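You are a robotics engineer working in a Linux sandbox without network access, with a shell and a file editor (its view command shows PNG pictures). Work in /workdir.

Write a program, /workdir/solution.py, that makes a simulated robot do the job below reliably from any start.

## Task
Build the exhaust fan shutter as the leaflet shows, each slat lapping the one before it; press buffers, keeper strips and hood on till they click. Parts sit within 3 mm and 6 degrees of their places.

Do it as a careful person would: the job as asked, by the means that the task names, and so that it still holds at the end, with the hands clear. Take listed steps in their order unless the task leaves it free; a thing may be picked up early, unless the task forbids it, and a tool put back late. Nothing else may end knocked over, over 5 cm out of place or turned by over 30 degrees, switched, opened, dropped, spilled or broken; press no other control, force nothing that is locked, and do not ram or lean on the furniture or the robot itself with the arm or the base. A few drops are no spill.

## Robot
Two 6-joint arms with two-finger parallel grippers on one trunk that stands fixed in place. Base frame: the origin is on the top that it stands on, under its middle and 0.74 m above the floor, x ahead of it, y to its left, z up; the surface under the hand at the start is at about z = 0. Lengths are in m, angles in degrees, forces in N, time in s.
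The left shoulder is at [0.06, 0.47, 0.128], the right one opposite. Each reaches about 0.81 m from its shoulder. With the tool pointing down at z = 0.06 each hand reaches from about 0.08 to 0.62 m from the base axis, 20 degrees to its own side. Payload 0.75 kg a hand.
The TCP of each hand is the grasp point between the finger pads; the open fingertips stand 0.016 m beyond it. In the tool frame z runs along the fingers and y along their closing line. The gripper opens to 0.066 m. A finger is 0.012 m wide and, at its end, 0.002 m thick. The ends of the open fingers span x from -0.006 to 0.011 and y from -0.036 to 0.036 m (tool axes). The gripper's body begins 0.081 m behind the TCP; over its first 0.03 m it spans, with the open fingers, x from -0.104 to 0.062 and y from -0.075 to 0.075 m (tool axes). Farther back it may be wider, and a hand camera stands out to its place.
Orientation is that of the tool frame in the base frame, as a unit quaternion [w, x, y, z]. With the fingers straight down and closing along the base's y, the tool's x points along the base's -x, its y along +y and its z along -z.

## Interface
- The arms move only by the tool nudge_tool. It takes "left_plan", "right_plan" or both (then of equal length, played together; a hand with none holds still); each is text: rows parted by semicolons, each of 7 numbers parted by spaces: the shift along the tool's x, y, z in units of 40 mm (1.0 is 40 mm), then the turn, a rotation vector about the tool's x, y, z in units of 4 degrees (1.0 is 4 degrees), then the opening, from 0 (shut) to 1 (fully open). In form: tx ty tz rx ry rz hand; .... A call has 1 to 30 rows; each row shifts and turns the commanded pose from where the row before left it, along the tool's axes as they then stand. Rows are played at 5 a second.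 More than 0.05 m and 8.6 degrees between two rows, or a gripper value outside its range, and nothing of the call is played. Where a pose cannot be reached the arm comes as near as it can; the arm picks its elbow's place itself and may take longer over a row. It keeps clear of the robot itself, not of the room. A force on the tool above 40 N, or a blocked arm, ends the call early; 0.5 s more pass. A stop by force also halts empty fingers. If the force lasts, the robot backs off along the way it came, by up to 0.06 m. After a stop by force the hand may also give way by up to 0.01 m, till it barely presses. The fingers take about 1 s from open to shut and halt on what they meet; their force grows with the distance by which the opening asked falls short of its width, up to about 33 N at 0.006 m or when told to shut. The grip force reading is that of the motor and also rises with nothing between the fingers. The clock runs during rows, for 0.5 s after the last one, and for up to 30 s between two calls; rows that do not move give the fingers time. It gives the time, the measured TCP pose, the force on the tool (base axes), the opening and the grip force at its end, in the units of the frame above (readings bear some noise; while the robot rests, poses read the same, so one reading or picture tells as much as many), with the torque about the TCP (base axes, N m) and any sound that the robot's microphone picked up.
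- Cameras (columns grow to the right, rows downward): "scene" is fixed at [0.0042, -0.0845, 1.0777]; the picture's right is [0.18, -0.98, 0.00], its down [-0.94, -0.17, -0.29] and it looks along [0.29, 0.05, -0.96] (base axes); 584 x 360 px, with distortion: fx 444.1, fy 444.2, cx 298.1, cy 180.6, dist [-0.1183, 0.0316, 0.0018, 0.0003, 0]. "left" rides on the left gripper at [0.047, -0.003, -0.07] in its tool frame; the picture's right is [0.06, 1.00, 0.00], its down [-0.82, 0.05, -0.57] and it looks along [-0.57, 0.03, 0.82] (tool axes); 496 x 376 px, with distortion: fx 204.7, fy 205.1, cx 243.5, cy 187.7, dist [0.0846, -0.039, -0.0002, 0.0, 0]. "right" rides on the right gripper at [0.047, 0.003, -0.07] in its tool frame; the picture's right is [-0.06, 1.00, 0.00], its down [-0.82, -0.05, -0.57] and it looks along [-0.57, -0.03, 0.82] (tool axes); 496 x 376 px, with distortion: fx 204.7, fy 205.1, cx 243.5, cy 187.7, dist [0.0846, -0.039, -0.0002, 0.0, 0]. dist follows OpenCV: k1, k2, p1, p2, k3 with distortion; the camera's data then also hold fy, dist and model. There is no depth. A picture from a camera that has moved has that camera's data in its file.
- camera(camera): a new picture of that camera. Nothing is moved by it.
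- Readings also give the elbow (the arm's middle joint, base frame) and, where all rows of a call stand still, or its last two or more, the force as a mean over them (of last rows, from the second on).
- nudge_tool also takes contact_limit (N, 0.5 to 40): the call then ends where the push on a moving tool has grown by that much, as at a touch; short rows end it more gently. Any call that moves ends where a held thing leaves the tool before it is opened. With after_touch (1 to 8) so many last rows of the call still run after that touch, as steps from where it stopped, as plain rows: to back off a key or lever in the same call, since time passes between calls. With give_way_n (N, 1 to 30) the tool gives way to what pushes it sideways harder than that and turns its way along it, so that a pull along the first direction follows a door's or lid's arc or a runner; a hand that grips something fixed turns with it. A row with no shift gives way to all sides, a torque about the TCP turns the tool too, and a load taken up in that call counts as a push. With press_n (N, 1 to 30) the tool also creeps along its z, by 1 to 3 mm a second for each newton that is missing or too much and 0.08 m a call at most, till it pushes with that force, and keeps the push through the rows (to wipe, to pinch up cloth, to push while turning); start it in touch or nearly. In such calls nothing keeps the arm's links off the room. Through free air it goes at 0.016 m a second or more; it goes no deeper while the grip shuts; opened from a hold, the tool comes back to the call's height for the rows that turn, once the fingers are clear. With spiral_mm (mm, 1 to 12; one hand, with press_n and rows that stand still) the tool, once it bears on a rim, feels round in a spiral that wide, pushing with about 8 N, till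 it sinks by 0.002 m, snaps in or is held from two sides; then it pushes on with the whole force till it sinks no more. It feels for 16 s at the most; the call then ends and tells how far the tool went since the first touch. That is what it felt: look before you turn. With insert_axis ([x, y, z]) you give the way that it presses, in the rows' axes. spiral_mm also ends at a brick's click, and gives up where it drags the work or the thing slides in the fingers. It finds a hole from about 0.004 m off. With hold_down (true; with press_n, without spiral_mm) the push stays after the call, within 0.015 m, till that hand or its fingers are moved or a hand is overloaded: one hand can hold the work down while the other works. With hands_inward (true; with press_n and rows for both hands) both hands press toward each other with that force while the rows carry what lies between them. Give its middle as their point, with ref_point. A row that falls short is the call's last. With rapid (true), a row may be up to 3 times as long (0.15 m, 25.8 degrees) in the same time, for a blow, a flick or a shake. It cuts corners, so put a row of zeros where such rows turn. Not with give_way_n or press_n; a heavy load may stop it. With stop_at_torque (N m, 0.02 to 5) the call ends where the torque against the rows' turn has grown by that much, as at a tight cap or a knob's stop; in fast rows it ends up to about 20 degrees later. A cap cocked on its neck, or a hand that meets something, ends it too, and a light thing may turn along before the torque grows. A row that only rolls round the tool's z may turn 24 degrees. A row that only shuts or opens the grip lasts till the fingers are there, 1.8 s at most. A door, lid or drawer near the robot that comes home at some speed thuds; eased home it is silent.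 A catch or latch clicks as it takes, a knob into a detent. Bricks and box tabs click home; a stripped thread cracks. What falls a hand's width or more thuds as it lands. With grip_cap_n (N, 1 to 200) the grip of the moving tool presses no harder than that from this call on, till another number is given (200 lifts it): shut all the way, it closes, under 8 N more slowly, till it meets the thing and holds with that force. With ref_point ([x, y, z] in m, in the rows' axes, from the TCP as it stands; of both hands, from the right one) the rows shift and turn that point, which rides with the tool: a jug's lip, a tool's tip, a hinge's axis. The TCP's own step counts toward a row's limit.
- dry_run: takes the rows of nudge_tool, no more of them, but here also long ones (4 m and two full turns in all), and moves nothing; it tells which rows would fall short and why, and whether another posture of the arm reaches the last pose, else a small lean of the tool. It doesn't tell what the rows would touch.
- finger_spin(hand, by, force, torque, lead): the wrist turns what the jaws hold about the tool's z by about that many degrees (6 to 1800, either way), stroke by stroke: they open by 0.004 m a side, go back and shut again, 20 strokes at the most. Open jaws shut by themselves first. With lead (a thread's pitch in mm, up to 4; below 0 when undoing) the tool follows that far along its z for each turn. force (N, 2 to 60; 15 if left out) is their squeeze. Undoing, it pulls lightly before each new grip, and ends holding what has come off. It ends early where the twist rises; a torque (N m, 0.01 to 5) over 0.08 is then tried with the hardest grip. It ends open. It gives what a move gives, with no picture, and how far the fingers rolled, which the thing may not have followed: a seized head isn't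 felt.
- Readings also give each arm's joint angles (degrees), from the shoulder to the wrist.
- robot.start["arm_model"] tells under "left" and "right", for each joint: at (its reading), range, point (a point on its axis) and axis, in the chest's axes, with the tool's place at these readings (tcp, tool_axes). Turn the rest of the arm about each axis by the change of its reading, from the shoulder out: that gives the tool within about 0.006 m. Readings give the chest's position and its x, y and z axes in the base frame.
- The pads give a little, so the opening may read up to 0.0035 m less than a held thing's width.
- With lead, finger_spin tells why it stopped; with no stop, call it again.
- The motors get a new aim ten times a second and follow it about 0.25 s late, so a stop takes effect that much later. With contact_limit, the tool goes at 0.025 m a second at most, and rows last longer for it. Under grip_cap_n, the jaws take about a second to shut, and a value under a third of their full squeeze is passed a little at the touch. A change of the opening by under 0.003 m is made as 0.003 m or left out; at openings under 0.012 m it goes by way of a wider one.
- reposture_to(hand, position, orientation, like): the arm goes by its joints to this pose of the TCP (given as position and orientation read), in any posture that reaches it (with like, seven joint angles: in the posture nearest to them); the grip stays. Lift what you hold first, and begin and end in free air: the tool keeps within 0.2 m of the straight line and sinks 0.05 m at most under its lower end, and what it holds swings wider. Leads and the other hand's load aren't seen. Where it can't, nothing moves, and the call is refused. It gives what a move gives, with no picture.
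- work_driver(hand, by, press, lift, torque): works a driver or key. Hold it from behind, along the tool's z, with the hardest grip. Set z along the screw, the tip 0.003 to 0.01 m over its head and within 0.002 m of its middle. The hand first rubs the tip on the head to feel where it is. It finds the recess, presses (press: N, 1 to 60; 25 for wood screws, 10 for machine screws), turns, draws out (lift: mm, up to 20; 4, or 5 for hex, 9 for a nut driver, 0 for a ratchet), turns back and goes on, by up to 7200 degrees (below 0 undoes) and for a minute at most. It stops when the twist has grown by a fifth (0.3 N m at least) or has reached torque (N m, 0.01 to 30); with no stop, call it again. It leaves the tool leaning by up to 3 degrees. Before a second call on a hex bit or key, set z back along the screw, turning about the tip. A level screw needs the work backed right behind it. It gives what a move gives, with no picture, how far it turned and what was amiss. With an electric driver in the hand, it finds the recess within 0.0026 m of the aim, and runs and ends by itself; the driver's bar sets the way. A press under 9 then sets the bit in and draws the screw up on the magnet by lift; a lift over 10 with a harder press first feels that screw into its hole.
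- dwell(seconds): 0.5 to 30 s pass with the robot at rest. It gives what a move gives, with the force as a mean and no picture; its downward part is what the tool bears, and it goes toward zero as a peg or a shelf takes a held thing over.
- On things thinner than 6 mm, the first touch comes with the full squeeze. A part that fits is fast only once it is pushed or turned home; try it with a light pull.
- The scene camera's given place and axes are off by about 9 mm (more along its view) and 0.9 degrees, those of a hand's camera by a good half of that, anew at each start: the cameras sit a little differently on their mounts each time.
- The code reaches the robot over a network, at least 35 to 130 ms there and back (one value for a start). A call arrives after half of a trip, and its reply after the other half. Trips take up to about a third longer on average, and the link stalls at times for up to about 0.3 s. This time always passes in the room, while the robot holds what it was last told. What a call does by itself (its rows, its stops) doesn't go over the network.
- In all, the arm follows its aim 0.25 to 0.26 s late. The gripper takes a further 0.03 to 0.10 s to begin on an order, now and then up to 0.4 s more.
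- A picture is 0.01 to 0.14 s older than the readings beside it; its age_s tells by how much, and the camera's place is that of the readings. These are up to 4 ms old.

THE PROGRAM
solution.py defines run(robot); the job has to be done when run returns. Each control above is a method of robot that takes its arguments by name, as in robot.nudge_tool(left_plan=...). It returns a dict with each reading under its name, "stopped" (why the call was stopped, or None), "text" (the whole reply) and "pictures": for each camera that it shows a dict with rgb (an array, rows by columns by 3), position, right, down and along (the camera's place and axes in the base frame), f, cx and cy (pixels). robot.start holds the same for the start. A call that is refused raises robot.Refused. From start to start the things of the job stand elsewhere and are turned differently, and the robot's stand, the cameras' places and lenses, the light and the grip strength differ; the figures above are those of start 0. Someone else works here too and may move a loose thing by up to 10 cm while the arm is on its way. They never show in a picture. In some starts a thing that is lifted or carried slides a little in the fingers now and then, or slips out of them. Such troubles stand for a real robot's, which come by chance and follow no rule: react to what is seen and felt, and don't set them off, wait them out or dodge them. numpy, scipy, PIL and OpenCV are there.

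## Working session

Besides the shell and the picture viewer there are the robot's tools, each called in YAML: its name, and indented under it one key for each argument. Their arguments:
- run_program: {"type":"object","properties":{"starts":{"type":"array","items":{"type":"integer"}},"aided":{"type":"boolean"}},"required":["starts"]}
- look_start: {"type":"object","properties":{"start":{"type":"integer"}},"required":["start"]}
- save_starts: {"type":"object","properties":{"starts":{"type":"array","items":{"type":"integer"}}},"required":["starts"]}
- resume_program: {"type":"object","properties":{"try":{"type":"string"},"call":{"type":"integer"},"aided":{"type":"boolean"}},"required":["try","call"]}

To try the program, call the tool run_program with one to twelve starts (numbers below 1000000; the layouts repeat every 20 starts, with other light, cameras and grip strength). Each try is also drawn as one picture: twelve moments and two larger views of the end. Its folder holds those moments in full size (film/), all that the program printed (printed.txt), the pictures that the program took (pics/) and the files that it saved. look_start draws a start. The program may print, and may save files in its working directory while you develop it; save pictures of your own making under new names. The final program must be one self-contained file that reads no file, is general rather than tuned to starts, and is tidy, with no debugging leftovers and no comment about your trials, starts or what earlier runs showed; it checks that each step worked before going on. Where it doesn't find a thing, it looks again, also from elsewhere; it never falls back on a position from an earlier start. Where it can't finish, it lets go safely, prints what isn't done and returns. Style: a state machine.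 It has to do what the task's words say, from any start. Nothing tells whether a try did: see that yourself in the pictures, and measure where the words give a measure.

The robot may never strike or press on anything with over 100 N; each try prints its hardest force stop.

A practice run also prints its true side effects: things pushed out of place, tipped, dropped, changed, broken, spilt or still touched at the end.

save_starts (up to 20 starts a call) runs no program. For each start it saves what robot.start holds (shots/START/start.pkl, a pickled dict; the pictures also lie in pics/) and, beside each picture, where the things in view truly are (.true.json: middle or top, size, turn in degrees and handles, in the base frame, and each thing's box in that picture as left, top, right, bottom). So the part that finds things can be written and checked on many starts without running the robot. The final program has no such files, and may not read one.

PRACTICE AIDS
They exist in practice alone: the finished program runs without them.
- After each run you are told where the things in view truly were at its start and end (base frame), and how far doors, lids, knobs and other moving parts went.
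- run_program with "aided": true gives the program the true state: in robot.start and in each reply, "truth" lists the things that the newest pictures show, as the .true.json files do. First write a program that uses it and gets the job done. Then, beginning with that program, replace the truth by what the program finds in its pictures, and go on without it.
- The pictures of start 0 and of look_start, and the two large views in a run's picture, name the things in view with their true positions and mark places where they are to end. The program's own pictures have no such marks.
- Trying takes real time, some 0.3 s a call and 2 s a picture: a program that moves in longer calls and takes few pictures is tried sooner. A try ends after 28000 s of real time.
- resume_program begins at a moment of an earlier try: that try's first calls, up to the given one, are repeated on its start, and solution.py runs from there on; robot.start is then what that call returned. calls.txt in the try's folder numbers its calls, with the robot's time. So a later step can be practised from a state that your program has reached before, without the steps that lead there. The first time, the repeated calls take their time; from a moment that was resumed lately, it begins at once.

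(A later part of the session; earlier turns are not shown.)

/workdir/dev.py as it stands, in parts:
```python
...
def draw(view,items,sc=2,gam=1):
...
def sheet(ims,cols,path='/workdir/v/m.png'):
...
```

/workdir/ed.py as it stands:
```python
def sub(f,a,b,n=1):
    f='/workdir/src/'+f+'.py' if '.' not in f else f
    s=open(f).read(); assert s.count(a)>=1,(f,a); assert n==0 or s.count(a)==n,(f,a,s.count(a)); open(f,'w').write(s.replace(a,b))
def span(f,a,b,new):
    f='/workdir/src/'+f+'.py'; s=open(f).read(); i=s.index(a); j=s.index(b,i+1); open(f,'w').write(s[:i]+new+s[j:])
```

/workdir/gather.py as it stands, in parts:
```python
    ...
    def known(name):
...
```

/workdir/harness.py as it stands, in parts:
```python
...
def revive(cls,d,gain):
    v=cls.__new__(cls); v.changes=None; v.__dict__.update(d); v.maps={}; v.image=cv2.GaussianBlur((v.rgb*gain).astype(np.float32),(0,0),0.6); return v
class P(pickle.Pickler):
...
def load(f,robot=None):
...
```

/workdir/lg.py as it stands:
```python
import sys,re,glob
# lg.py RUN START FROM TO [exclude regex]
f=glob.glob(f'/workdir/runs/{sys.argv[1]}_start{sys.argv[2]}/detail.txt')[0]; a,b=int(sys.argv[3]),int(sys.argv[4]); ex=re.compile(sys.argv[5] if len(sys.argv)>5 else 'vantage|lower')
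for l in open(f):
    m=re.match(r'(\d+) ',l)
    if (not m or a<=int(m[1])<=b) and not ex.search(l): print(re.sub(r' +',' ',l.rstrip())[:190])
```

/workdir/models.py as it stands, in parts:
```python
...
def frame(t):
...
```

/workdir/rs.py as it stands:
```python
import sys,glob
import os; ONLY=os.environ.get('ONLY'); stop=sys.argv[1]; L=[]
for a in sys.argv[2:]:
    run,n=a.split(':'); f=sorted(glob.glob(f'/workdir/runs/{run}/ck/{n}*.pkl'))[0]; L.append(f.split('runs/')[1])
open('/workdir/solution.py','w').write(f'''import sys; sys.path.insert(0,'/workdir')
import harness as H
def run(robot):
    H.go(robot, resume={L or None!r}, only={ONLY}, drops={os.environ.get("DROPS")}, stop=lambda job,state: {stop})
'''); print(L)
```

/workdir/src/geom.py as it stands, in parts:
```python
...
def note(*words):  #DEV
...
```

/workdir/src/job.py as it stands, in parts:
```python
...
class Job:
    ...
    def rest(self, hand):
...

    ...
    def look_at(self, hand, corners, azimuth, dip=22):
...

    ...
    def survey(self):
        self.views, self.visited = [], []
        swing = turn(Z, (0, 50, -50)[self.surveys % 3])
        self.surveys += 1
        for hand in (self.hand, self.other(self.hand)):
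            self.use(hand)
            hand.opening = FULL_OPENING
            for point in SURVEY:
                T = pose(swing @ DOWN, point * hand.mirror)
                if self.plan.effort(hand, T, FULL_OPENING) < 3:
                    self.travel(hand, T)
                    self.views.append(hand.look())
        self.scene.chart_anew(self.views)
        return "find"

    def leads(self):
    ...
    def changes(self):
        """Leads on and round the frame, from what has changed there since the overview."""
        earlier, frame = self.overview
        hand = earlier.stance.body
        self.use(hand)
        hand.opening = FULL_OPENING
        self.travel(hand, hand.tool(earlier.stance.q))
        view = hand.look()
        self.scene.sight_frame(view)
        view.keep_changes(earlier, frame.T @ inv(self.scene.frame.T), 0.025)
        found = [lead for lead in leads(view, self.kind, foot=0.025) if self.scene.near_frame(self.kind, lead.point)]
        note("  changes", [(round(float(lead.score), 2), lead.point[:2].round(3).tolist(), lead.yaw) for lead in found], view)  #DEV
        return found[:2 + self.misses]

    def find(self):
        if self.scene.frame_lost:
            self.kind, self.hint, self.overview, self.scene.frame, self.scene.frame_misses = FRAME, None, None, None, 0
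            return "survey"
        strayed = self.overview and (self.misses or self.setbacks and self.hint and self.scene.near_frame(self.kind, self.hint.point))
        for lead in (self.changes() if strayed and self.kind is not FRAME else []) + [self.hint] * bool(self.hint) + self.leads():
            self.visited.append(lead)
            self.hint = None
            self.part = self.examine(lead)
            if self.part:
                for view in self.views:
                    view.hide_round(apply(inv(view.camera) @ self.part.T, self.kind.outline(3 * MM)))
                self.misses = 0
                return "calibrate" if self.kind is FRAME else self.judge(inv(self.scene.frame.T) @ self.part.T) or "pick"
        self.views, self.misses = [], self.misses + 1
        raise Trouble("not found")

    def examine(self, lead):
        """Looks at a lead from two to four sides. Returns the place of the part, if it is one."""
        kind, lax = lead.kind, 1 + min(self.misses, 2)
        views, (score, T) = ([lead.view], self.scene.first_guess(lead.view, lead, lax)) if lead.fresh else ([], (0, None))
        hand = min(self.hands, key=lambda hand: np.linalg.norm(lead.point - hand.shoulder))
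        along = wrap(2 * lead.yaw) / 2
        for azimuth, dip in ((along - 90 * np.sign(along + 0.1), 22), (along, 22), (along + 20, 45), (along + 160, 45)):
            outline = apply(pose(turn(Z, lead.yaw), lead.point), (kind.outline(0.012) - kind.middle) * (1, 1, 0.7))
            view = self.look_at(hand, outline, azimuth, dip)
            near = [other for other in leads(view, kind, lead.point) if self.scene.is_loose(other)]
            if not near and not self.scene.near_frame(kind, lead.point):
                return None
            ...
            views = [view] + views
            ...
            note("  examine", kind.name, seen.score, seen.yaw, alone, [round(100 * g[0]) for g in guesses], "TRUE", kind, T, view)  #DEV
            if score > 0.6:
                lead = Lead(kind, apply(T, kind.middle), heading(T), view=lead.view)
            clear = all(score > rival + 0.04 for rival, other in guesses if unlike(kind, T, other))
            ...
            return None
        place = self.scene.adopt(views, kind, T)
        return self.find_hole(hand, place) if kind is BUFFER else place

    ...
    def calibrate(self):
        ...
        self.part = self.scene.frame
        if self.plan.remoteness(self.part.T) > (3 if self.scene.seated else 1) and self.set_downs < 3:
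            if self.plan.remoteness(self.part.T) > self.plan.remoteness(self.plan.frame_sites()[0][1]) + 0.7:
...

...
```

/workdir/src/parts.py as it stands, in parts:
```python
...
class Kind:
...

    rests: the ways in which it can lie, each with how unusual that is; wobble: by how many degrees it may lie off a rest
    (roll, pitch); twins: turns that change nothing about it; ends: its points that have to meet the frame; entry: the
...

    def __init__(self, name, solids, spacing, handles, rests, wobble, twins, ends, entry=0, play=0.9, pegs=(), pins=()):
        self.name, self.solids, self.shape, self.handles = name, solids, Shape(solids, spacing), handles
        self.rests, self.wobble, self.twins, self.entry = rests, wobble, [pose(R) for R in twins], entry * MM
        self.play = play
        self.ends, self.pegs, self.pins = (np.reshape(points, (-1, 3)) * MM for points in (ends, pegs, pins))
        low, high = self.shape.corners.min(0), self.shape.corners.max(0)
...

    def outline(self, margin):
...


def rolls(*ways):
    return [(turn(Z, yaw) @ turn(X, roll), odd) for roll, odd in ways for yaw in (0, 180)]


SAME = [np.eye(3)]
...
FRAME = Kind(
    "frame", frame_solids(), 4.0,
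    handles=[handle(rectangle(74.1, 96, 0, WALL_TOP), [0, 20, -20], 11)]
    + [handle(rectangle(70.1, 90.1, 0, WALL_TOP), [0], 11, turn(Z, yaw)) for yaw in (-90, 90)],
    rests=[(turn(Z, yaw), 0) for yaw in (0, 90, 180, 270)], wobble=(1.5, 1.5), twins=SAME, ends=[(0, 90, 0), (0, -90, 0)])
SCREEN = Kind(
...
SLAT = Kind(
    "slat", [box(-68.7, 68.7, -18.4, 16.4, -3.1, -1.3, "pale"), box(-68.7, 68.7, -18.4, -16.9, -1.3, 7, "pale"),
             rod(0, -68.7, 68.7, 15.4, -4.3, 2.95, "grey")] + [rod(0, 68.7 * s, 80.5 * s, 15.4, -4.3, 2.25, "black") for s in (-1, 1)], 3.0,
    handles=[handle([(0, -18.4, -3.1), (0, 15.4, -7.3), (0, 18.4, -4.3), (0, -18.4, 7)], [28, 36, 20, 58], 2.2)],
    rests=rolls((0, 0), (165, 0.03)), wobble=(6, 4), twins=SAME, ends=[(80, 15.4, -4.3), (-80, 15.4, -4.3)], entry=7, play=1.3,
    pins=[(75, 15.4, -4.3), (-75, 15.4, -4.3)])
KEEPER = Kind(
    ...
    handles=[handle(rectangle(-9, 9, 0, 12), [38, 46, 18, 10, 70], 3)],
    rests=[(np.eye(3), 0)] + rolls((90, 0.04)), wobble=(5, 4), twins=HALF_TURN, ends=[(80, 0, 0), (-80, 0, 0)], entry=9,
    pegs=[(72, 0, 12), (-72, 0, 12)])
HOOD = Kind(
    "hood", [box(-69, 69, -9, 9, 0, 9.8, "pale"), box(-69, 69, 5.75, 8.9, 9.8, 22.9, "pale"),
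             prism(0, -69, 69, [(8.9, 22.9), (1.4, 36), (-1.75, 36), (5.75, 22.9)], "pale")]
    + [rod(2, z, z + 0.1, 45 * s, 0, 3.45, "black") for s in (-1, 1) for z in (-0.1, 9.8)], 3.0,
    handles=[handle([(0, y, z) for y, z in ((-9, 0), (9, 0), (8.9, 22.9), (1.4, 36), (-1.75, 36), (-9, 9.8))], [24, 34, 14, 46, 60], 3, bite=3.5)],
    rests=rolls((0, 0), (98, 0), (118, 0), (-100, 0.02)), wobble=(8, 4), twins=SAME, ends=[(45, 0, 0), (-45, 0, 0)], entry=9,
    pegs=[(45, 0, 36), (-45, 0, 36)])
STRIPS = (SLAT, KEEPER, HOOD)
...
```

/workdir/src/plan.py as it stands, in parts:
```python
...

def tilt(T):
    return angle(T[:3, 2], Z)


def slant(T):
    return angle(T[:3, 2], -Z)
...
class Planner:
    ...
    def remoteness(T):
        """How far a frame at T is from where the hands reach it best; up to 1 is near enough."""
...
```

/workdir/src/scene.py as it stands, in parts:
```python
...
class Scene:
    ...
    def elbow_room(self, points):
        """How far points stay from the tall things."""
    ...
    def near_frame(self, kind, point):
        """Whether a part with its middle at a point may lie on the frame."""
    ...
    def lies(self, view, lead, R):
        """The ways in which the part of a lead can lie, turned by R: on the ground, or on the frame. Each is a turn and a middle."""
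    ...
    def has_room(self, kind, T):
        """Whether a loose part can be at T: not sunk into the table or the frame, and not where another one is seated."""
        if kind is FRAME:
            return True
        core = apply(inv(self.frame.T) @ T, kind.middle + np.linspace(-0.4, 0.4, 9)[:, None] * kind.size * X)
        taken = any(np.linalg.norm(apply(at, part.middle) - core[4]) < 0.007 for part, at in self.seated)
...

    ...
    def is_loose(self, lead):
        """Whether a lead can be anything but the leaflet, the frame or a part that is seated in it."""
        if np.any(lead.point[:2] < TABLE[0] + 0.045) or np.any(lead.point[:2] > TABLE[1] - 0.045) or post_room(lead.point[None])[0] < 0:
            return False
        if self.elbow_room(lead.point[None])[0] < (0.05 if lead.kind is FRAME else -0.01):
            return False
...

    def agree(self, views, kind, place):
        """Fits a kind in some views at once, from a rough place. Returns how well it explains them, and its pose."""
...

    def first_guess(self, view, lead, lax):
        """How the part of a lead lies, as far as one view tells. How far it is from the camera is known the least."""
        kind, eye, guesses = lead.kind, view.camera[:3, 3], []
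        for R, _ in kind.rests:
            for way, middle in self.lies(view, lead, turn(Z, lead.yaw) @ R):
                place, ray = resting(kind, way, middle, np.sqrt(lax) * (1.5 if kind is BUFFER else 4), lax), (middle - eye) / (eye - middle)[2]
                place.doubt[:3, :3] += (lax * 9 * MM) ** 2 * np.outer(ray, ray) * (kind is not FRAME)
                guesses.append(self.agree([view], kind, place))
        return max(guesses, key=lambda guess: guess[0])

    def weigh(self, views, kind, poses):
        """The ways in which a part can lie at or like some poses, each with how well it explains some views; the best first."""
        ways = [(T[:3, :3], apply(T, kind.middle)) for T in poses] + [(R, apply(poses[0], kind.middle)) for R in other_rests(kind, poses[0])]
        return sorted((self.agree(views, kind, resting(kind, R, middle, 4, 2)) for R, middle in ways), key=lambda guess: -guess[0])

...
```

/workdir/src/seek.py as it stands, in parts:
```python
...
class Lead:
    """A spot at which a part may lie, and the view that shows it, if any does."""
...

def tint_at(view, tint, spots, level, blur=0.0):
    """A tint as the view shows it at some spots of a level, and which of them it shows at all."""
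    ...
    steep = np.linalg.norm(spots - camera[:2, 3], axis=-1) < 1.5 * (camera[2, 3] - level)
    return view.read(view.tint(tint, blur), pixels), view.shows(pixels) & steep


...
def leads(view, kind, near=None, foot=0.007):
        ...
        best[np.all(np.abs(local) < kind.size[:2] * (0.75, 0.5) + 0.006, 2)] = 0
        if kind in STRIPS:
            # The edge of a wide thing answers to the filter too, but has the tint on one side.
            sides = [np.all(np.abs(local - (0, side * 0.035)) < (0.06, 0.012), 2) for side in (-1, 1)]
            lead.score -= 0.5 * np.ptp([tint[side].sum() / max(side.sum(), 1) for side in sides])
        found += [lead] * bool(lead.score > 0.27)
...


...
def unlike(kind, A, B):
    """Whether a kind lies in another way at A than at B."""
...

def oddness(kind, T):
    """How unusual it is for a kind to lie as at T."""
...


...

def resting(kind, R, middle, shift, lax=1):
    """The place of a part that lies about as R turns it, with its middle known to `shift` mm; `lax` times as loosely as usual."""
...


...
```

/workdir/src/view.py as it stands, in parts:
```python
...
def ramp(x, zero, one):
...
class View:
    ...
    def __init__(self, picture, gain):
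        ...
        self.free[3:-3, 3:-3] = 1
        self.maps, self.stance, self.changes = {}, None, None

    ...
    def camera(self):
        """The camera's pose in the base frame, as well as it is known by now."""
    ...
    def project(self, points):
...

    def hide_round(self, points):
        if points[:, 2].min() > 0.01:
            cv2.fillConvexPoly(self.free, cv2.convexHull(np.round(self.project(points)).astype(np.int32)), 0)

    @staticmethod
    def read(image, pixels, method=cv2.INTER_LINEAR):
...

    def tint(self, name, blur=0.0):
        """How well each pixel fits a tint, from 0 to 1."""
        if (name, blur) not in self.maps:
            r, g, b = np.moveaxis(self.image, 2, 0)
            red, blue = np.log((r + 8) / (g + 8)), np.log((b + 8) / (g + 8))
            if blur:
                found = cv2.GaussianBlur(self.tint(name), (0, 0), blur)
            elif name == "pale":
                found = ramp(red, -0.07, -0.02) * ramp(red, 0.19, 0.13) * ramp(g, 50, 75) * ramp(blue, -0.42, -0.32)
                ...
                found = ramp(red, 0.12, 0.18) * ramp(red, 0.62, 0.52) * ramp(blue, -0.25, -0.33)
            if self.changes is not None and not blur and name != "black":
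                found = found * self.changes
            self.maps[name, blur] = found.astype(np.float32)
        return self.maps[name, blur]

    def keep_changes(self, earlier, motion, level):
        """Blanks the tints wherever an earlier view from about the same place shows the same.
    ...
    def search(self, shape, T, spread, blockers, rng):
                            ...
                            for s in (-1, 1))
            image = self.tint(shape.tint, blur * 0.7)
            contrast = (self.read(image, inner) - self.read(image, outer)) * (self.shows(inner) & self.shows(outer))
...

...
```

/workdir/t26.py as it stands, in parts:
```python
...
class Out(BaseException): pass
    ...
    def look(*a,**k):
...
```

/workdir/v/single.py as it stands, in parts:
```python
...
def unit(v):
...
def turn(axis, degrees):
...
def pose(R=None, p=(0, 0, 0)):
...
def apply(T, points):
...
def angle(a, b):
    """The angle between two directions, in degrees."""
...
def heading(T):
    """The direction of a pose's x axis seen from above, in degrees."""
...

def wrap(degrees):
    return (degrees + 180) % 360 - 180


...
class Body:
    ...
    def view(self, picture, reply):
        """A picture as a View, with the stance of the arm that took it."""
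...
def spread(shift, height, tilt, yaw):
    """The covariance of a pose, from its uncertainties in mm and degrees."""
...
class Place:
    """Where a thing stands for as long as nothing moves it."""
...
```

View /workdir/v/m.png

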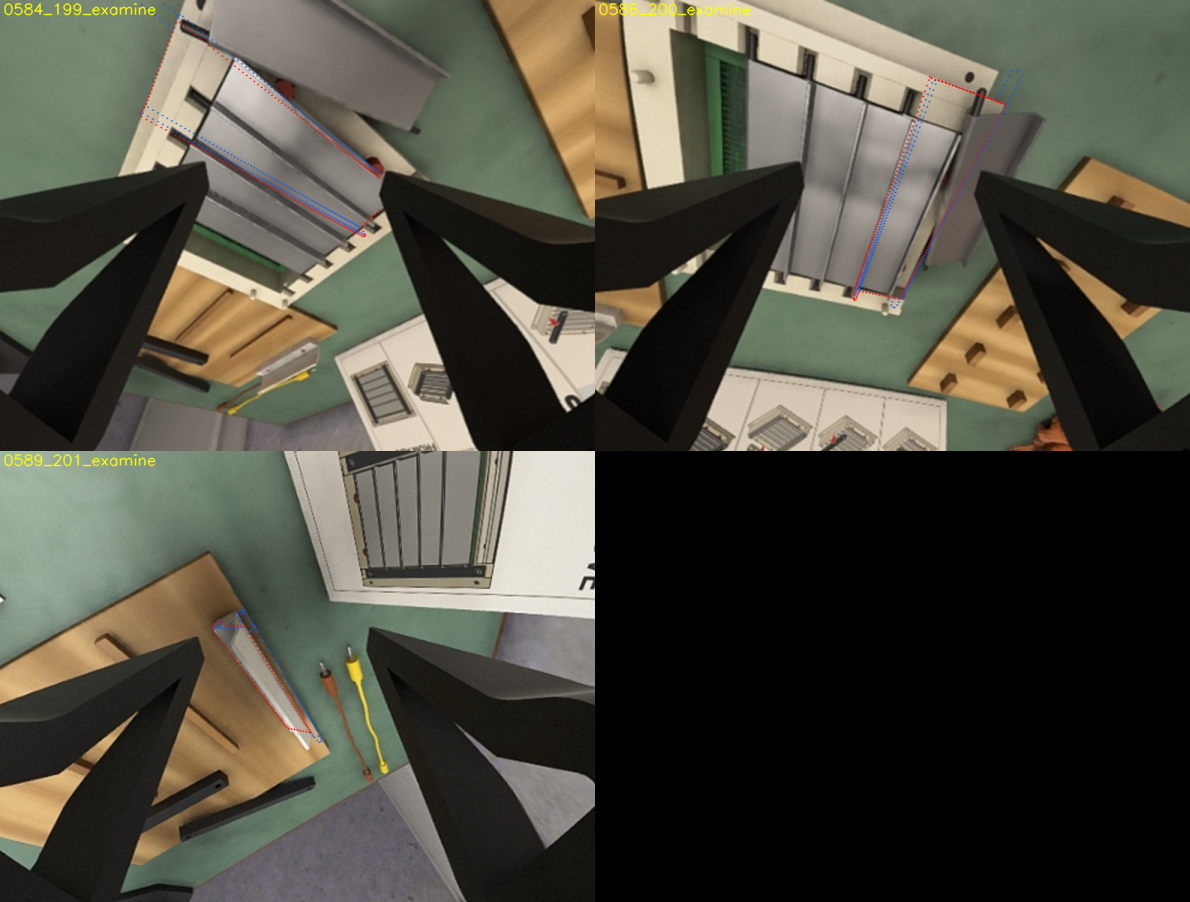

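```bash
cd /workdir && cp -r src old/src_030 && python - <<'E'
from ed import *
sub('view','self.maps, self.stance, self.changes = {}, None, None','self.maps, self.known, self.stance, self.changes = {}, {}, None, None')
sub('view','''    def tint(self, name, blur=0.0):
        """How well each pixel fits a tint, from 0 to 1."""
        if (name, blur) not in self.maps:
''','''    def tint(self, name):
        """How well each pixel fits a tint, from 0 to 1."""
        if name not in self.maps:
''')
sub('view','''            if blur:
                found = cv2.GaussianBlur(self.tint(name), (0, 0), blur)
            elif name == "pale":''','''            if name == "pale":''')
sub('view','''            if self.changes is not None and not blur and name != "black":
                found = found * self.changes
            self.maps[name, blur] = found.astype(np.float32)
        return self.maps[name, blur]
''','''            self.maps[name] = (found if self.changes is None or name == "black" else found * self.changes).astype(np.float32)
        return self.maps[name]

    def sought(self, name, blur=0.0):
        """A tint, less what known things account for. Pale things on pale ones show only by what has changed."""
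        if (name, blur) not in self.maps:
            found = self.tint(name)
            if name in self.known and (name != "pale" or self.changes is None):
                found = found * (1 - cv2.dilate(self.known[name], np.ones((5, 5))))
            self.maps[name, blur] = cv2.GaussianBlur(found, (0, 0), blur) if blur else found
        return self.maps[name, blur]

    def discount(self, shape, T):
        """Notes which pixels a known shape at T accounts for."""
        self.maps = {}
        for solid, tint in enumerate(shape.tints[:-1]):
            points = apply(T, np.linspace(shape.heads[shape.owner == solid], shape.tails[shape.owner == solid], 5).reshape(-1, 3))
            self.fill(self.known.setdefault(tint, np.zeros_like(self.free)), points[points[:, 2] > 0.01], 1)
''')
sub('view','''    def hide_round(self, points):
        if points[:, 2].min() > 0.01:
            cv2.fillConvexPoly(self.free, cv2.convexHull(np.round(self.project(points)).astype(np.int32)), 0)
''','''    def fill(self, image, points, value):
        if len(points) and points[:, 2].min() > 0.01:
            cv2.fillConvexPoly(image, cv2.convexHull(np.round(self.project(points)).astype(np.int32)), value)
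''')
sub('view','image = self.tint(shape.tint, blur * 0.7)','image = self.sought(shape.tint, blur * 0.7)')
sub('job','view.hide_round(apply(inv(view.camera) @ self.part.T, self.kind.outline(3 * MM)))','view.fill(view.free, apply(inv(view.camera) @ self.part.T, self.kind.outline(3 * MM)), 0)')
sub('seek','def tint_at(view, tint, spots, level, blur=0.0):','def tint_at(view, tint, spots, level):')
sub('seek','view.read(view.tint(tint, blur), pixels)','view.read(view.sought(tint), pixels)')
span('scene','        if self.elbow_room(lead.point[None])[0] <','    def agree','''        return self.elbow_room(lead.point[None])[0] > (0.05 if lead.kind is FRAME else -0.01)

    def discount(self, view):
        """Keeps the frame and the seated parts in a view from being taken for loose ones."""
        if self.frame:
            view.discount(self.assembly, inv(view.camera) @ self.frame.T)
        return view

''')
sub('scene','''"""Whether a lead can be anything but the leaflet, the frame or a part that is seated in it."""''','''"""Whether a lead is on the table, and neither on the robot nor on the leaflet."""''')
sub('job','self.views.append(hand.look())','self.views.append(self.scene.discount(hand.look()))')
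sub('job','''        view.keep_changes(earlier''','''        self.scene.discount(view).keep_changes(earlier''')
sub('job','view = self.look_at(hand, outline, azimuth, dip)\n            near','view = self.scene.discount(self.look_at(hand, outline, azimuth, dip))\n            near')
span('seek','def oddness','def resting','''def leaning(kind, T):
    """How surely a part at T lies in none of its usual ways, but against something."""
    return ramp(min(angle(R[2, 1:], T[2, 1:3]) for R, _ in kind.rests), 20, 32) if kind in STRIPS else 0


def oddness(kind, T):
    """How unusual it is for a kind to lie as at T."""
    return max(kind.rests, key=lambda rest: rest[0][2] @ T[2, :3])[1] + 0.04 * leaning(kind, T)


def other_rests(kind, T):
    """The other ways in which a kind can lie where T has it."""
    if leaning(kind, T) > 0.5:
        return [T[:3, :3] @ turn(axis, 180) for axis in (X, Y, Z)]
    along, across = T[:3, 0], unit(np.cross(Z, T[:3, 0] + 1e-3 * T[:3, 2]))
    base = np.c_[along, across, np.cross(along, across)] if kind in STRIPS else np.eye(3) if kind is BUFFER else T[:3, :3]
    return [Rotation.from_matrix(base @ R).as_matrix() for R, _ in kind.rests]


''')
span('scene','    def first_guess','    def weigh','''    def first_guess(self, view, lead, lax):
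        """How the part of a lead lies, as far as one view tells. How far it is from the camera is known the least."""
        kind, eye, best = lead.kind, view.camera[:3, 3], (-np.inf, None)
        askew = kind in STRIPS and (lax > 1 or self.near_frame(kind, lead.point))
        for rests, lax in [(kind.rests, lax)] + [(kind.props, max(lax, 2))] * bool(askew):
            for R, _ in rests if best[0] < 0.78 else ():
                for way, middle in self.lies(view, lead, turn(Z, lead.yaw) @ R):
                    place = resting(kind, way, middle, np.sqrt(lax) * (1.5 if kind is BUFFER else 4), lax)
                    ray = (middle - eye) / (eye - middle)[2]
                    place.doubt[:3, :3] += (lax * 9 * MM) ** 2 * np.outer(ray, ray) * (kind is not FRAME)
                    best = max(best, self.agree([view], kind, place), key=lambda guess: guess[0])
        return best

''')
sub('parts','''    rests: the ways in which it can lie, each with how unusual that is; wobble''','''    rests: the ways in which it can lie, each with how unusual that is; props: those in which it leans on something; wobble''')
sub('parts','entry=0, play=0.9, pegs=(), pins=()):','entry=0, play=0.9, pegs=(), pins=(), props=()):')
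sub('parts','        self.play = play\n','        self.play, self.props = play, rolls(*((roll, 0) for roll in props))\n')
sub('parts','pins=[(75, 15.4, -4.3), (-75, 15.4, -4.3)])','pins=[(75, 15.4, -4.3), (-75, 15.4, -4.3)], props=(40, 80, 120, -40, -80, -120, -158))')
sub('parts','pegs=[(72, 0, 12), (-72, 0, 12)])','pegs=[(72, 0, 12), (-72, 0, 12)], props=(30, 60))')
sub('parts','pegs=[(45, 0, 36), (-45, 0, 36)])','pegs=[(45, 0, 36), (-45, 0, 36)], props=(35, 68, 155, -35, -68, -135, -170))')
sub('/workdir/harness.py','v.changes=None;','v.changes=None; v.known={};')
E
cat t26.py
```

```text
from harness import *
import glob,time,re,sys
class Out(BaseException): pass
def case(run,ck):
    job,_=load(ck); job.overview=None; n0=int(ck.split('/')[-1][:4])
    nxt=[int(f.split('/')[-1][:4]) for f in sorted(glob.glob(f'runs/{run}/ck/*.pkl')) if int(f.split('/')[-1][:4])>n0]
    fs=[f for f in sorted(glob.glob(f'runs/{run}/dbg/*examine.pkl')) if n0<int(f.split('/')[-1][:4])<=(nxt[0] if nxt else 9999)]
    if not fs: return
    L=[load(f) for f in fs]; views=[l[0] for l in L]; fit=L[-1][1][1]; kind=L[0][1][0]
    if kind is not job.kind: return
    for v in views: v.stance.body=[h for h in job.hands if h.side==v.stance.body.side][0]
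    T=L[0][0].camera@L[0][1][1].T; m=apply(T,kind.middle)
    old=L[-1][0].camera@fit.T
    print('==',run,n0,kind.name,len(views),'old',np.round(apply(old,kind.middle)*1e3),round(heading(old)),round(tilt(old)),round(worth(fit),2))
    def look(*a,**k):
        if not views: raise Out
        return views.pop(0)
    job.look_at=look; job.find_hole=lambda h,p:p
    t0=time.process_time()
    try: p=job.examine(Lead(kind,np.r_[m[:2]+0.005,0.012],heading(T)+(0 if kind is not BUFFER else -heading(T))))
    except Out: print('   wants more')
    print('   %.1fs'%(time.process_time()-t0))
old=note.out
note.out=lambda *w: None if str(w[0]).strip()=='sight' else old(*w)
for run in sys.argv[1:]:
    for ck in sorted(glob.glob(f'runs/{run}/ck/*_find.pkl')): case(run,ck)
```

```bash
cd /workdir && cat > t32.py <<'E'
from harness import *
from dev import sheet
import glob
old=note.out
note.out=lambda *w: None
ims=[]
for run,ck,pats in (('030_start19','0579_find',['0584*examine','0586*examine']),('030_start15','0656_find',['0661*examine','0663*examine','0665*examine','0667*examine'])):
    job,_=load(f'runs/{run}/ck/{ck}.pkl'); print(run,'hint',job.hint.point,job.hint.yaw)
    for p in pats:
        v,rest=load(glob.glob(f'runs/{run}/dbg/{p}.pkl')[0]); v.stance.body=[h for h in job.hands if h.side==v.stance.body.side][0]
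        job.scene.discount(v); near=[l for l in leads(v,SLAT,job.hint.point) if job.scene.is_loose(l)]
        print(p,[(round(float(l.score),2),l.point[:2].round(3).tolist(),l.yaw) for l in near]); items=[]
        for l in near[:1]:
            t=time.process_time(); s,T=job.scene.first_guess(v,l,1); print('   ',round(s,2),apply(T,SLAT.middle)*1e3,heading(T),tilt(T),'%.1fs'%(time.process_time()-t)); items=[(SLAT.shape,inv(v.camera)@T)]
        ims+=[draw(v,items,1),np.repeat((v.sought('pale')*255).astype(np.uint8)[...,None],3,2)]
    print([(t['centre'],t['yaw'],t['tilt']) for t in rest[2]])
sheet(ims,4)
E
python t32.py
```

```text
030_start19 hint [0.26 0.09 0.01] -165.31610468772354
0584*examine [(0.53, [0.253, 0.162], np.float64(6.0))]
    0.6 [248.63 156.71  11.58] 11.419511726486906 163.75632505106645 3.5s
0586*examine [(0.57, [0.25, 0.165], np.float64(0.0))]
    0.52 [254.07 160.21  17.24] -168.69753685807552 17.659465721578925 3.3s
[([0.257, 0.159, 0.027], -165.0, 21), ([0.279, 0.11, 0.033], -179.0, 4), ([0.28, 0.083, 0.033], -179.0, 4), ([0.281, 0.027, 0.033], -179.0, 4), ([0.28, 0.055, 0.033], -179.0, 4)]
030_start15 hint [0.27 0.05 0.01] -171.42167558047265
0661*examine [(0.7, [0.253, 0.163], np.float64(6.0))]
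    0.74 [251.58 156.67  17.04] -167.24974463437357 16.33106567502413 3.0s
0663*examine [(0.53, [0.256, 0.166], np.float64(0.0))]
    0.64 [257.1  175.46  -3.86] -170.76178639478888 22.156883504967315 3.0s
0665*examine []
0667*examine []
[([0.253, 0.157, 0.027], -165.0, 20), ([0.271, 0.108, 0.033], -179.0, 4), ([0.271, 0.052, 0.033], -179.0, 4), ([0.272, 0.08, 0.033], -179.0, 4), ([0.488, 0.306, 0.024], -93.0, 0)]
```

View /workdir/v/m.png

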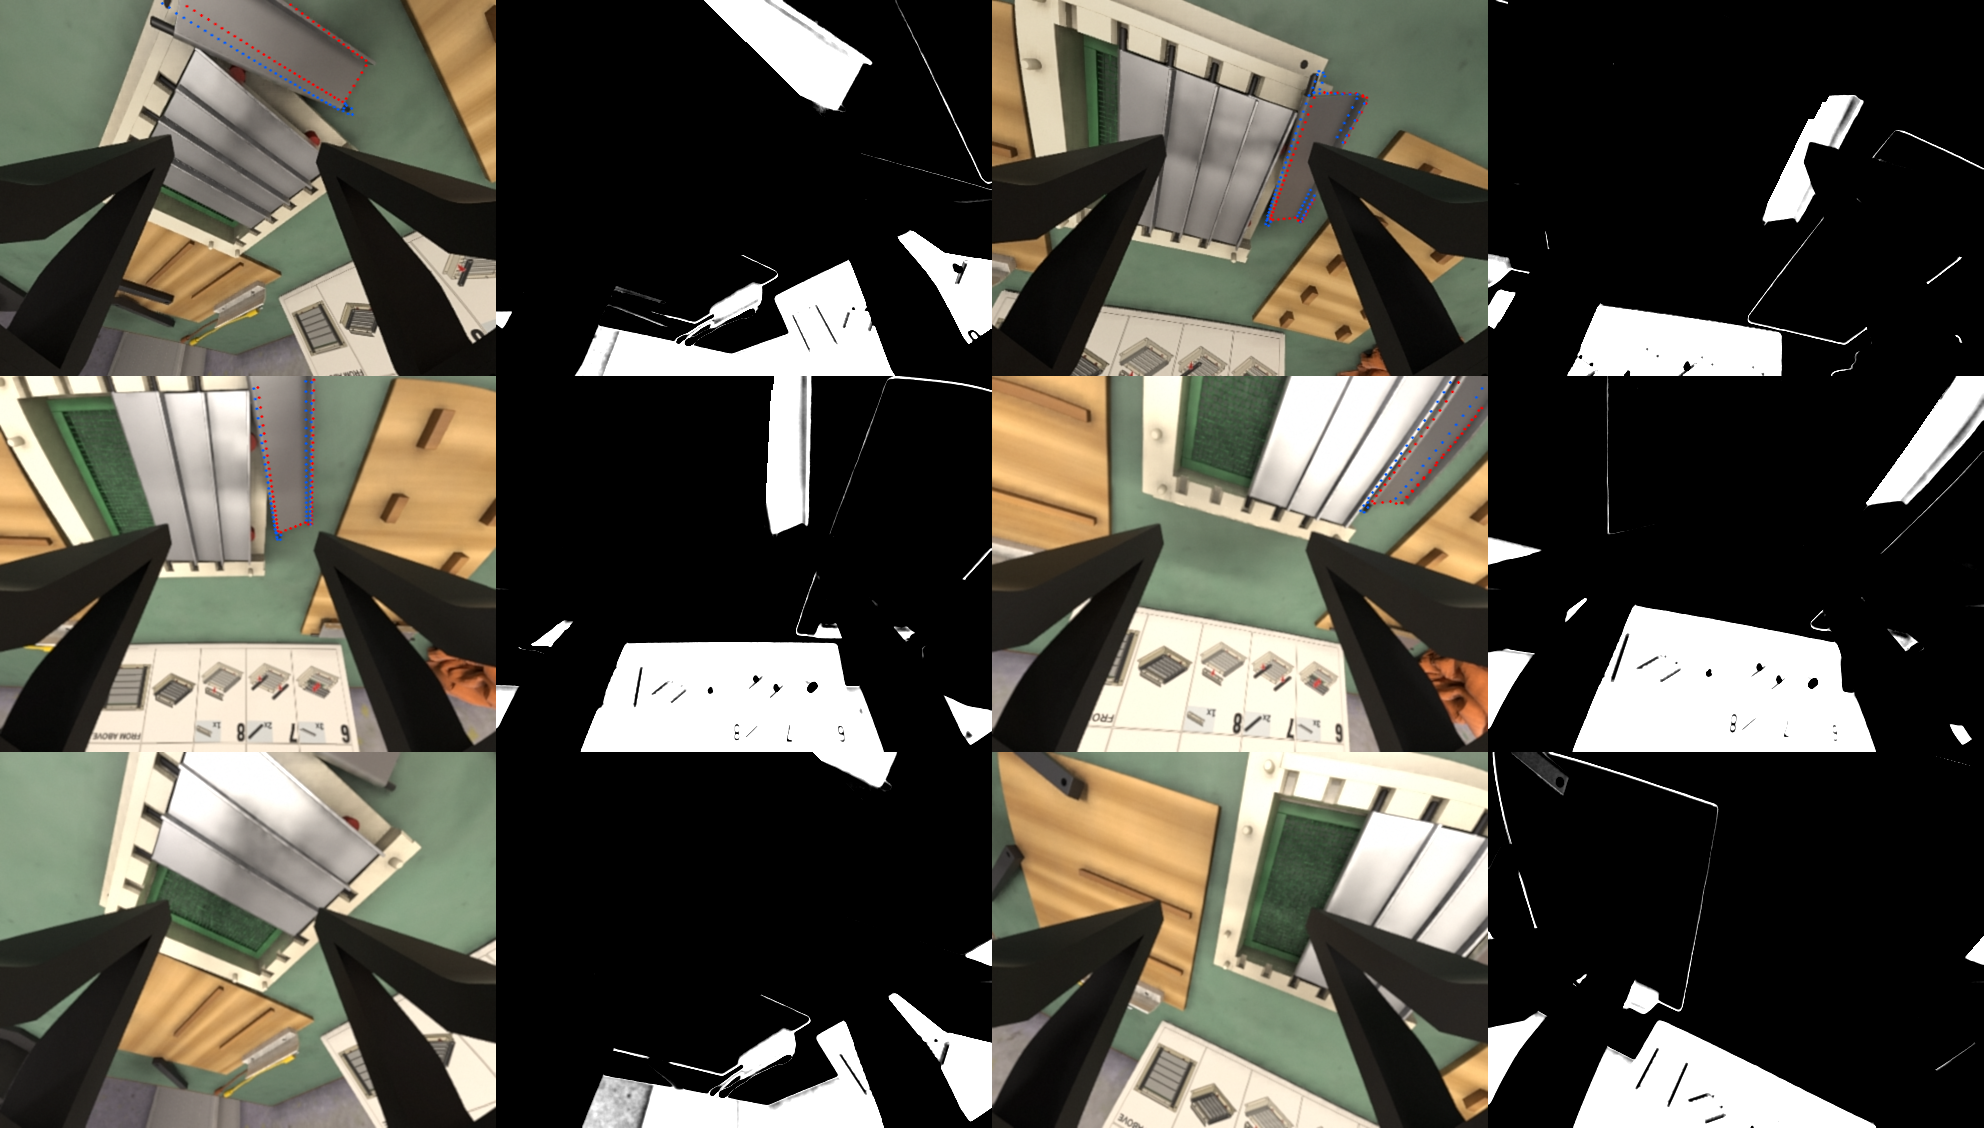

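```bash
cd /workdir && python - <<'E'
from ed import *
sub('plan','''def tilt(T):
    return angle(T[:3, 2], Z)


''','')
sub('geom','''def wrap(degrees):''','''def tilt(T):
    return angle(T[:3, 2], Z)


def wrap(degrees):''')
sub('seek','''    return ramp(min(angle(R[2, 1:], T[2, 1:3]) for R, _ in kind.rests), 20, 32) if kind in STRIPS else 0
''','''    if kind in STRIPS:
        return ramp(min(angle(R[2, 1:], T[2, 1:3]) for R, _ in kind.rests), 20, 32)
    return kind is FRAME and tilt(T) > 1
''')
sub('seek','    if leaning(kind, T) > 0.5:','    if kind in STRIPS and leaning(kind, T) > 0.5:')
sub('seek','''    if kind is FRAME:
        return Place(pose(R, middle * (1, 1, 0)), spread(shift, 0.2, 0.05, 4))
''','''    if kind is FRAME and not leaning(kind, R):
        return Place(pose(turn(Z, heading(R)), middle * (1, 1, 0)), spread(shift, 0.2, 0.05, 4))
''')
sub('parts','wobble=(1.5, 1.5), twins=SAME, ends=[(0, 90, 0), (0, -90, 0)])','wobble=(2, 2), twins=SAME, ends=[(0, 90, 0), (0, -90, 0)],\n    props=[(turn(axis, 5) @ turn(Z, yaw), 0) for axis in (X, -X, Y, -Y) for yaw in (0, 90, 180, 270)])')
sub('parts','self.play, self.props = play, rolls(*((roll, 0) for roll in props))','self.play, self.props = play, props')
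sub('parts','''def rolls(*ways):
    return [(turn(Z, yaw) @ turn(X, roll), odd) for roll, odd in ways for yaw in (0, 180)]
''','''def rolls(*angles, odd=0):
    return [(turn(Z, yaw) @ turn(X, roll), odd) for roll in angles for yaw in (0, 180)]
''')
sub('parts','rests=rolls((0, 0), (165, 0.03))','rests=rolls(0) + rolls(165, odd=0.03)')
sub('parts','rolls((90, 0.04))','rolls(90, odd=0.04)')
sub('parts','rests=rolls((0, 0), (98, 0), (118, 0), (-100, 0.02))','rests=rolls(0, 98, 118) + rolls(-100, odd=0.02)')
sub('parts','props=(','props=rolls(',4-0) if 0 else None
s=open('/workdir/src/parts.py').read()
s=s.replace('props=(40,','props=rolls(40,').replace('props=(30,','props=rolls(30,').replace('props=(35,','props=rolls(35,')
open('/workdir/src/parts.py','w').write(s)
sub('scene','askew = kind in STRIPS and (lax > 1 or self.near_frame(kind, lead.point))','askew = lax > 1 or self.near_frame(kind, lead.point)')
sub('scene','np.outer(ray, ray) * (kind is not FRAME)','np.outer(ray, ray) * (kind is not FRAME or leaning(kind, way))')
span('job','            if score > 0.6:\n                lead = Lead','        place = self.scene.adopt','''            astray = np.linalg.norm(seen.point - lead.point) > 0.03 and len(views) == 1
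            point, yaw = (apply(T, kind.middle), heading(T)) if score > 0.6 else (seen.point, seen.yaw)
            lead = Lead(kind, point, yaw, view=lead.view)
            clear = all(score > rival + 0.04 for rival, other in guesses if unlike(kind, T, other))
            if score < 0.45 and not astray or len(views) > 1 and (score < 0.55 or clear and (score > 0.8 or len(views) > 2)):
                break
        if score < 0.62 or kind is SLAT and score < 0.8 and self.scene.first_guess(view, Lead(HOOD, point, yaw), 1)[0] > max(alone, score):
            return None
''')
sub('job','''        if self.plan.remoteness(self.part.T) > (3 if''','''        if leaning(FRAME, self.part.T):
            return "pick"
        if self.plan.remoteness(self.part.T) > (3 if''')
E
python lg.py 030 13 60 140 'vantage|lower' | head -40; ls runs/030_start13/ck | head -30
```

```text
63 grip 21.9 21.9
65 held W0.80 m0.81 w0.64 c0.95 s0.3 n183 [-0.6 0.7 -2. -0.1 1.5 0.1]
65 STATE route frame 0 t=136.9 real=219
65 route 0.0241 12.2
65 STATE set_down frame 0 t=136.9 real=219
69 DROP ('frame', 0) 0.47 [0.31 0.04 0.11]
69 PRINT frame, set_down: dropped on purpose
69 STATE recover frame 0 t=155.5 real=241
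71 STATE find frame 0 t=158.4 real=244
71 leads []
73 examine frame 0.536 0 0.472 [48, 48, 43, 43, 42] at [344, 183, 22] -93 0 true [328, 195, 39] -178 11
75 examine frame 0.575 0 0.566 [51, 51, 48, 47, 47, 45] at [338, 187, 22] -180 0 true [328, 195, 39] -178 11
75 PRINT frame, find: not found
75 STATE recover frame 0 t=173.2 real=284
77 STATE survey frame 0 t=182.7 real=294
98 STATE find frame 0 t=212.0 real=337
98 leads [(0.63, [0.338, 0.188]), (0.31, [0.509, 0.257]), (0.3, [0.503, 0.167]), (0.29, [0.368, 0.284]), (0.28, [0.341, 0.29])]
101 examine frame 0.506 90 0.565 [57, 57, 53, 48, 48] at [343, 185, 22] 178 0 true [328, 195, 39] -178 11
103 examine frame 0.572 0 0.601 [57, 57, 57, 53, 52, 52] at [336, 186, 22] -179 0 true [328, 195, 39] -178 11
105 examine frame 0.454 90 0.524 [53, 53, 53, 53, 47, 46] at [339, 185, 22] 179 0 true [328, 195, 39] -178 11
107 examine frame 0.303 0 0.375 [38, 37, 37, 36, 36] at [497, 212, 22] -91 0 true [328, 195, 39] -178 11
109 examine frame 0.294 174 0.351 [37, 37, 37, 36, 34] at [514, 294, 22] -84 0 true [328, 195, 39] -178 11
111 examine frame 0.295 0 0.433 [45, 45, 39, 39, 37] at [347, 295, 22] 180 0 true [328, 195, 39] -178 11
113 examine frame 0.388 0 0.509 [53, 53, 49, 47, 44] at [340, 187, 22] -95 0 true [328, 195, 39] -178 11
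115 examine frame 0.449 0 0.598 [52, 52, 51, 50, 50, 49] at [344, 174, 22] 90 0 true [328, 195, 39] -178 11
115 PRINT frame, find: not found
115 STATE recover frame 0 t=273.7 real=468
117 STATE survey frame 0 t=282.8 real=480
138 STATE find frame 0 t=311.7 real=538
138 leads [(0.54, [0.338, 0.179]), (0.32, [0.509, 0.209]), (0.3, [0.509, 0.275]), (0.29, [0.503, 0.134]), (0.28, [0.338, 0.281]), (0.27, [0.503, 0.173])]
0000_begin.pkl
0001_survey.pkl
0022_find.pkl
0026_calibrate.pkl
0044_pick.pkl
0065_route.pkl
0065_set_down.pkl
0069_recover.pkl
0071_find.pkl
0075_recover.pkl
0077_survey.pkl
0098_find.pkl
0115_recover.pkl
0117_survey.pkl
0138_find.pkl
0159_recover.pkl
0161_survey.pkl
0182_find.pkl
0199_recover.pkl
0201_survey.pkl
0222_find.pkl
0239_recover.pkl
0241_survey.pkl
0262_find.pkl
0283_recover.pkl
```

```bash
cd /workdir && python rs.py "state=='next_part' or (job.kind is not H.FRAME and len(job.scene.seated)==0 and state=='pick')" 030_start13:0071_find 030_start19:0579_find 030_start15:0656_find 030_start11:0229_find 030_start9:0046_pick
```

```text
['030_start13/ck/0071_find.pkl', '030_start19/ck/0579_find.pkl', '030_start15/ck/0656_find.pkl', '030_start11/ck/0229_find.pkl', '030_start9/ck/0046_pick.pkl']
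```

resume_program:
  try: "030_start13"
  call: 71
  aided: true

```text
start 13: the program ran to its end; ended at 356 s after 98 calls; force stops 0; side effects: none; picture: runs/032_start13/film.png
truly, at the start (base frame, m): shutter frame middle [0.368, 0.076, 0.022], turned 73.0 degrees; shutter slat middle [0.218, 0.321, 0.024], turned -89.0 degrees; shutter slat middle [0.282, 0.322, 0.024], turned -89.0 degrees; shutter slat middle [0.346, 0.322, 0.024], turned -89.0 degrees; shutter slat middle [0.41, 0.323, 0.024], turned -89.0 degrees; shutter slat middle [0.474, 0.324, 0.024], turned -89.0 degrees; insect screen middle [0.365, -0.155, 0.024], turned -90.0 degrees; rubber buffer middle [0.281, -0.337, 0.015], turned 35.0 degrees; keeper strip middle [0.392, -0.323, 0.015], turned 70.0 degrees; keeper strip middle [0.278, -0.422, 0.006], turned -100.0 degrees; rain hood middle [0.475, -0.175, 0.027], turned -90.0 degrees; trim board middle [0.35, -0.205, 0.008], turned -90.0 degrees; brown plug middle [0.525, -0.218, 0.006], turned 0.0 degrees; yellow plug middle [0.554, -0.218, 0.006], turned 0.0 degrees; slat board middle [0.347, 0.322, 0.011], turned -89.0 degrees; brown lead middle [0.525, -0.345, 0.003]
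truly, at the end (base frame, m): shutter frame middle [0.269, 0.051, 0.022], turned -178.0 degrees; shutter slat middle [0.218, 0.321, 0.024], turned -89.0 degrees; shutter slat middle [0.283, 0.323, 0.026], turned -99.0 degrees; shutter slat middle [0.346, 0.322, 0.024], turned -89.0 degrees; shutter slat middle [0.416, 0.321, 0.024], turned -96.0 degrees; shutter slat middle [0.474, 0.324, 0.024], turned -89.0 degrees; insect screen middle [0.365, -0.155, 0.024], turned -90.0 degrees; rubber buffer middle [0.199, -0.122, 0.006], turned -80.0 degrees; rubber buffer middle [0.281, -0.337, 0.015], turned 35.0 degrees; keeper strip middle [0.392, -0.323, 0.015], turned 70.0 degrees; keeper strip middle [0.278, -0.422, 0.006], turned -100.0 degrees; rain hood middle [0.475, -0.175, 0.027], turned -90.0 degrees; trim board middle [0.35, -0.205, 0.008], turned -90.0 degrees; slat board middle [0.347, 0.322, 0.011], turned -89.0 degrees; yellow plug middle [0.554, -0.218, 0.006], turned 0.0 degrees; brown lead middle [0.525, -0.345, 0.003]
resumed 030_start13/ck/0071_find.pkl
75 frame, find: not found
end: seated 0 calls 169 t 356.4 real 335 cpu 53 MB 228
```

resume_program:
  try: "030_start11"
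  call: 229
  aided: true

```text
start 11: the program ran to its end; ended at 763 s after 149 calls; force stops 0; side effects: none; picture: runs/033_start11/film.png
truly, at the start (base frame, m): shutter frame middle [0.272, 0.076, 0.022], turned 6.0 degrees; shutter slat middle [0.224, 0.324, 0.024], turned -90.0 degrees; shutter slat middle [0.288, 0.324, 0.024], turned -90.0 degrees; shutter slat middle [0.352, 0.324, 0.024], turned -90.0 degrees; shutter slat middle [0.416, 0.323, 0.024], turned -90.0 degrees; shutter slat middle [0.48, 0.323, 0.024], turned -90.0 degrees; insect screen middle [0.365, -0.155, 0.024], turned -90.0 degrees; rubber buffer middle [0.245, -0.115, 0.015], turned -90.0 degrees; rubber buffer middle [0.203, -0.406, 0.006], turned 83.0 degrees; keeper strip middle [0.325, -0.267, 0.015], turned -90.0 degrees; keeper strip middle [0.389, -0.376, 0.012], turned 56.0 degrees; rain hood middle [0.488, -0.201, 0.016], turned 74.0 degrees; trim board middle [0.35, -0.205, 0.008], turned -90.0 degrees; slat board middle [0.353, 0.324, 0.011], turned -90.0 degrees; leaflet middle [0.628, 0.103, 0.133], turned -90.0 degrees; brown plug middle [0.525, -0.218, 0.006], turned 0.0 degrees
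truly, at the end (base frame, m): shutter frame middle [0.277, 0.047, 0.022], turned 177.0 degrees; shutter slat middle [0.224, 0.324, 0.024], turned -90.0 degrees; shutter slat middle [0.288, 0.324, 0.024], turned -90.0 degrees; shutter slat middle [0.352, 0.324, 0.024], turned -90.0 degrees; shutter slat middle [0.416, 0.323, 0.024], turned -90.0 degrees; shutter slat middle [0.48, 0.323, 0.024], turned -90.0 degrees; insect screen middle [0.277, 0.044, 0.012], turned 177.0 degrees; rubber buffer middle [0.241, 0.128, 0.025], turned 127.0 degrees; rubber buffer middle [0.321, 0.124, 0.025], turned -149.0 degrees; keeper strip middle [0.325, -0.267, 0.015], turned -90.0 degrees; keeper strip middle [0.389, -0.376, 0.012], turned 56.0 degrees; rain hood middle [0.488, -0.201, 0.016], turned 74.0 degrees; slat board middle [0.353, 0.324, 0.011], turned -90.0 degrees; leaflet middle [0.628, 0.103, 0.133], turned -90.0 degrees; trim board middle [0.35, -0.205, 0.008], turned -90.0 degrees; brown plug middle [0.525, -0.218, 0.006], turned 0.0 degrees
resumed 030_start11/ck/0229_find.pkl
229 buffer, find: not found
278 buffer, pick: the right arm was stopped: out of reach
290 buffer, pick: the right arm was stopped: out of reach
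end: seated 3 calls 378 t 762.3 real 907 cpu 41 MB 265
```

resume_program:
  try: "030_start19"
  call: 579
  aided: true

```text
start 19: the program ran to its end; ended at 1167 s after 67 calls; force stops 0; side effects: none; picture: runs/034_start19/film.png
truly, at the start (base frame, m): shutter frame middle [0.29, 0.091, 0.022], turned 180.0 degrees; shutter slat middle [0.235, 0.319, 0.024], turned -93.0 degrees; shutter slat middle [0.299, 0.316, 0.024], turned -93.0 degrees; shutter slat middle [0.363, 0.312, 0.024], turned -93.0 degrees; shutter slat middle [0.433, 0.293, 0.024], turned -95.0 degrees; shutter slat middle [0.491, 0.305, 0.024], turned -93.0 degrees; insect screen middle [0.365, -0.155, 0.024], turned -90.0 degrees; rubber buffer middle [0.245, -0.175, 0.015], turned -90.0 degrees; keeper strip middle [0.292, -0.253, 0.015], turned -93.0 degrees; keeper strip middle [0.37, -0.346, 0.014], turned 59.0 degrees; rain hood middle [0.475, -0.175, 0.027], turned -90.0 degrees; trim board middle [0.35, -0.205, 0.008], turned -90.0 degrees; slat board middle [0.364, 0.312, 0.011], turned -93.0 degrees; brown plug middle [0.525, -0.218, 0.006], turned 0.0 degrees; yellow plug middle [0.554, -0.218, 0.006], turned 0.0 degrees; leaflet middle [0.643, 0.073, 0.133], turned -89.0 degrees
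truly, at the end (base frame, m): shutter frame middle [0.28, 0.048, 0.022], turned -179.0 degrees; shutter slat middle [0.282, -0.003, 0.033], turned -179.0 degrees; shutter slat middle [0.279, 0.109, 0.033], turned -179.0 degrees; shutter slat middle [0.281, 0.081, 0.033], turned -179.0 degrees; shutter slat middle [0.281, 0.025, 0.033], turned -179.0 degrees; shutter slat middle [0.281, 0.053, 0.033], turned -179.0 degrees; insect screen middle [0.281, 0.045, 0.012], turned -179.0 degrees; keeper strip middle [0.292, -0.253, 0.015], turned -93.0 degrees; keeper strip middle [0.37, -0.346, 0.014], turned 59.0 degrees; rain hood middle [0.475, -0.175, 0.027], turned -90.0 degrees; trim board middle [0.35, -0.205, 0.008], turned -90.0 degrees; brown lead middle [0.525, -0.345, 0.003]; brown plug middle [0.525, -0.218, 0.006], turned 0.0 degrees; leaflet middle [0.643, 0.073, 0.133], turned -89.0 degrees; slat board middle [0.364, 0.312, 0.011], turned -93.0 degrees; brown plug middle [0.525, -0.472, 0.006], turned 0.0 degrees
resumed 030_start19/ck/0579_find.pkl
end: seated 8 calls 646 t 1166.9 real 175 cpu 34 MB 203
```

```bash
ls -d /workdir/runs/03*
```

```text
/workdir/runs/030_start0
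/workdir/runs/030_start10
/workdir/runs/030_start11
/workdir/runs/030_start13
/workdir/runs/030_start15
/workdir/runs/030_start16
/workdir/runs/030_start19
/workdir/runs/030_start9
/workdir/runs/031_start0
/workdir/runs/032_start13
/workdir/runs/033_start11
/workdir/runs/034_start19
```

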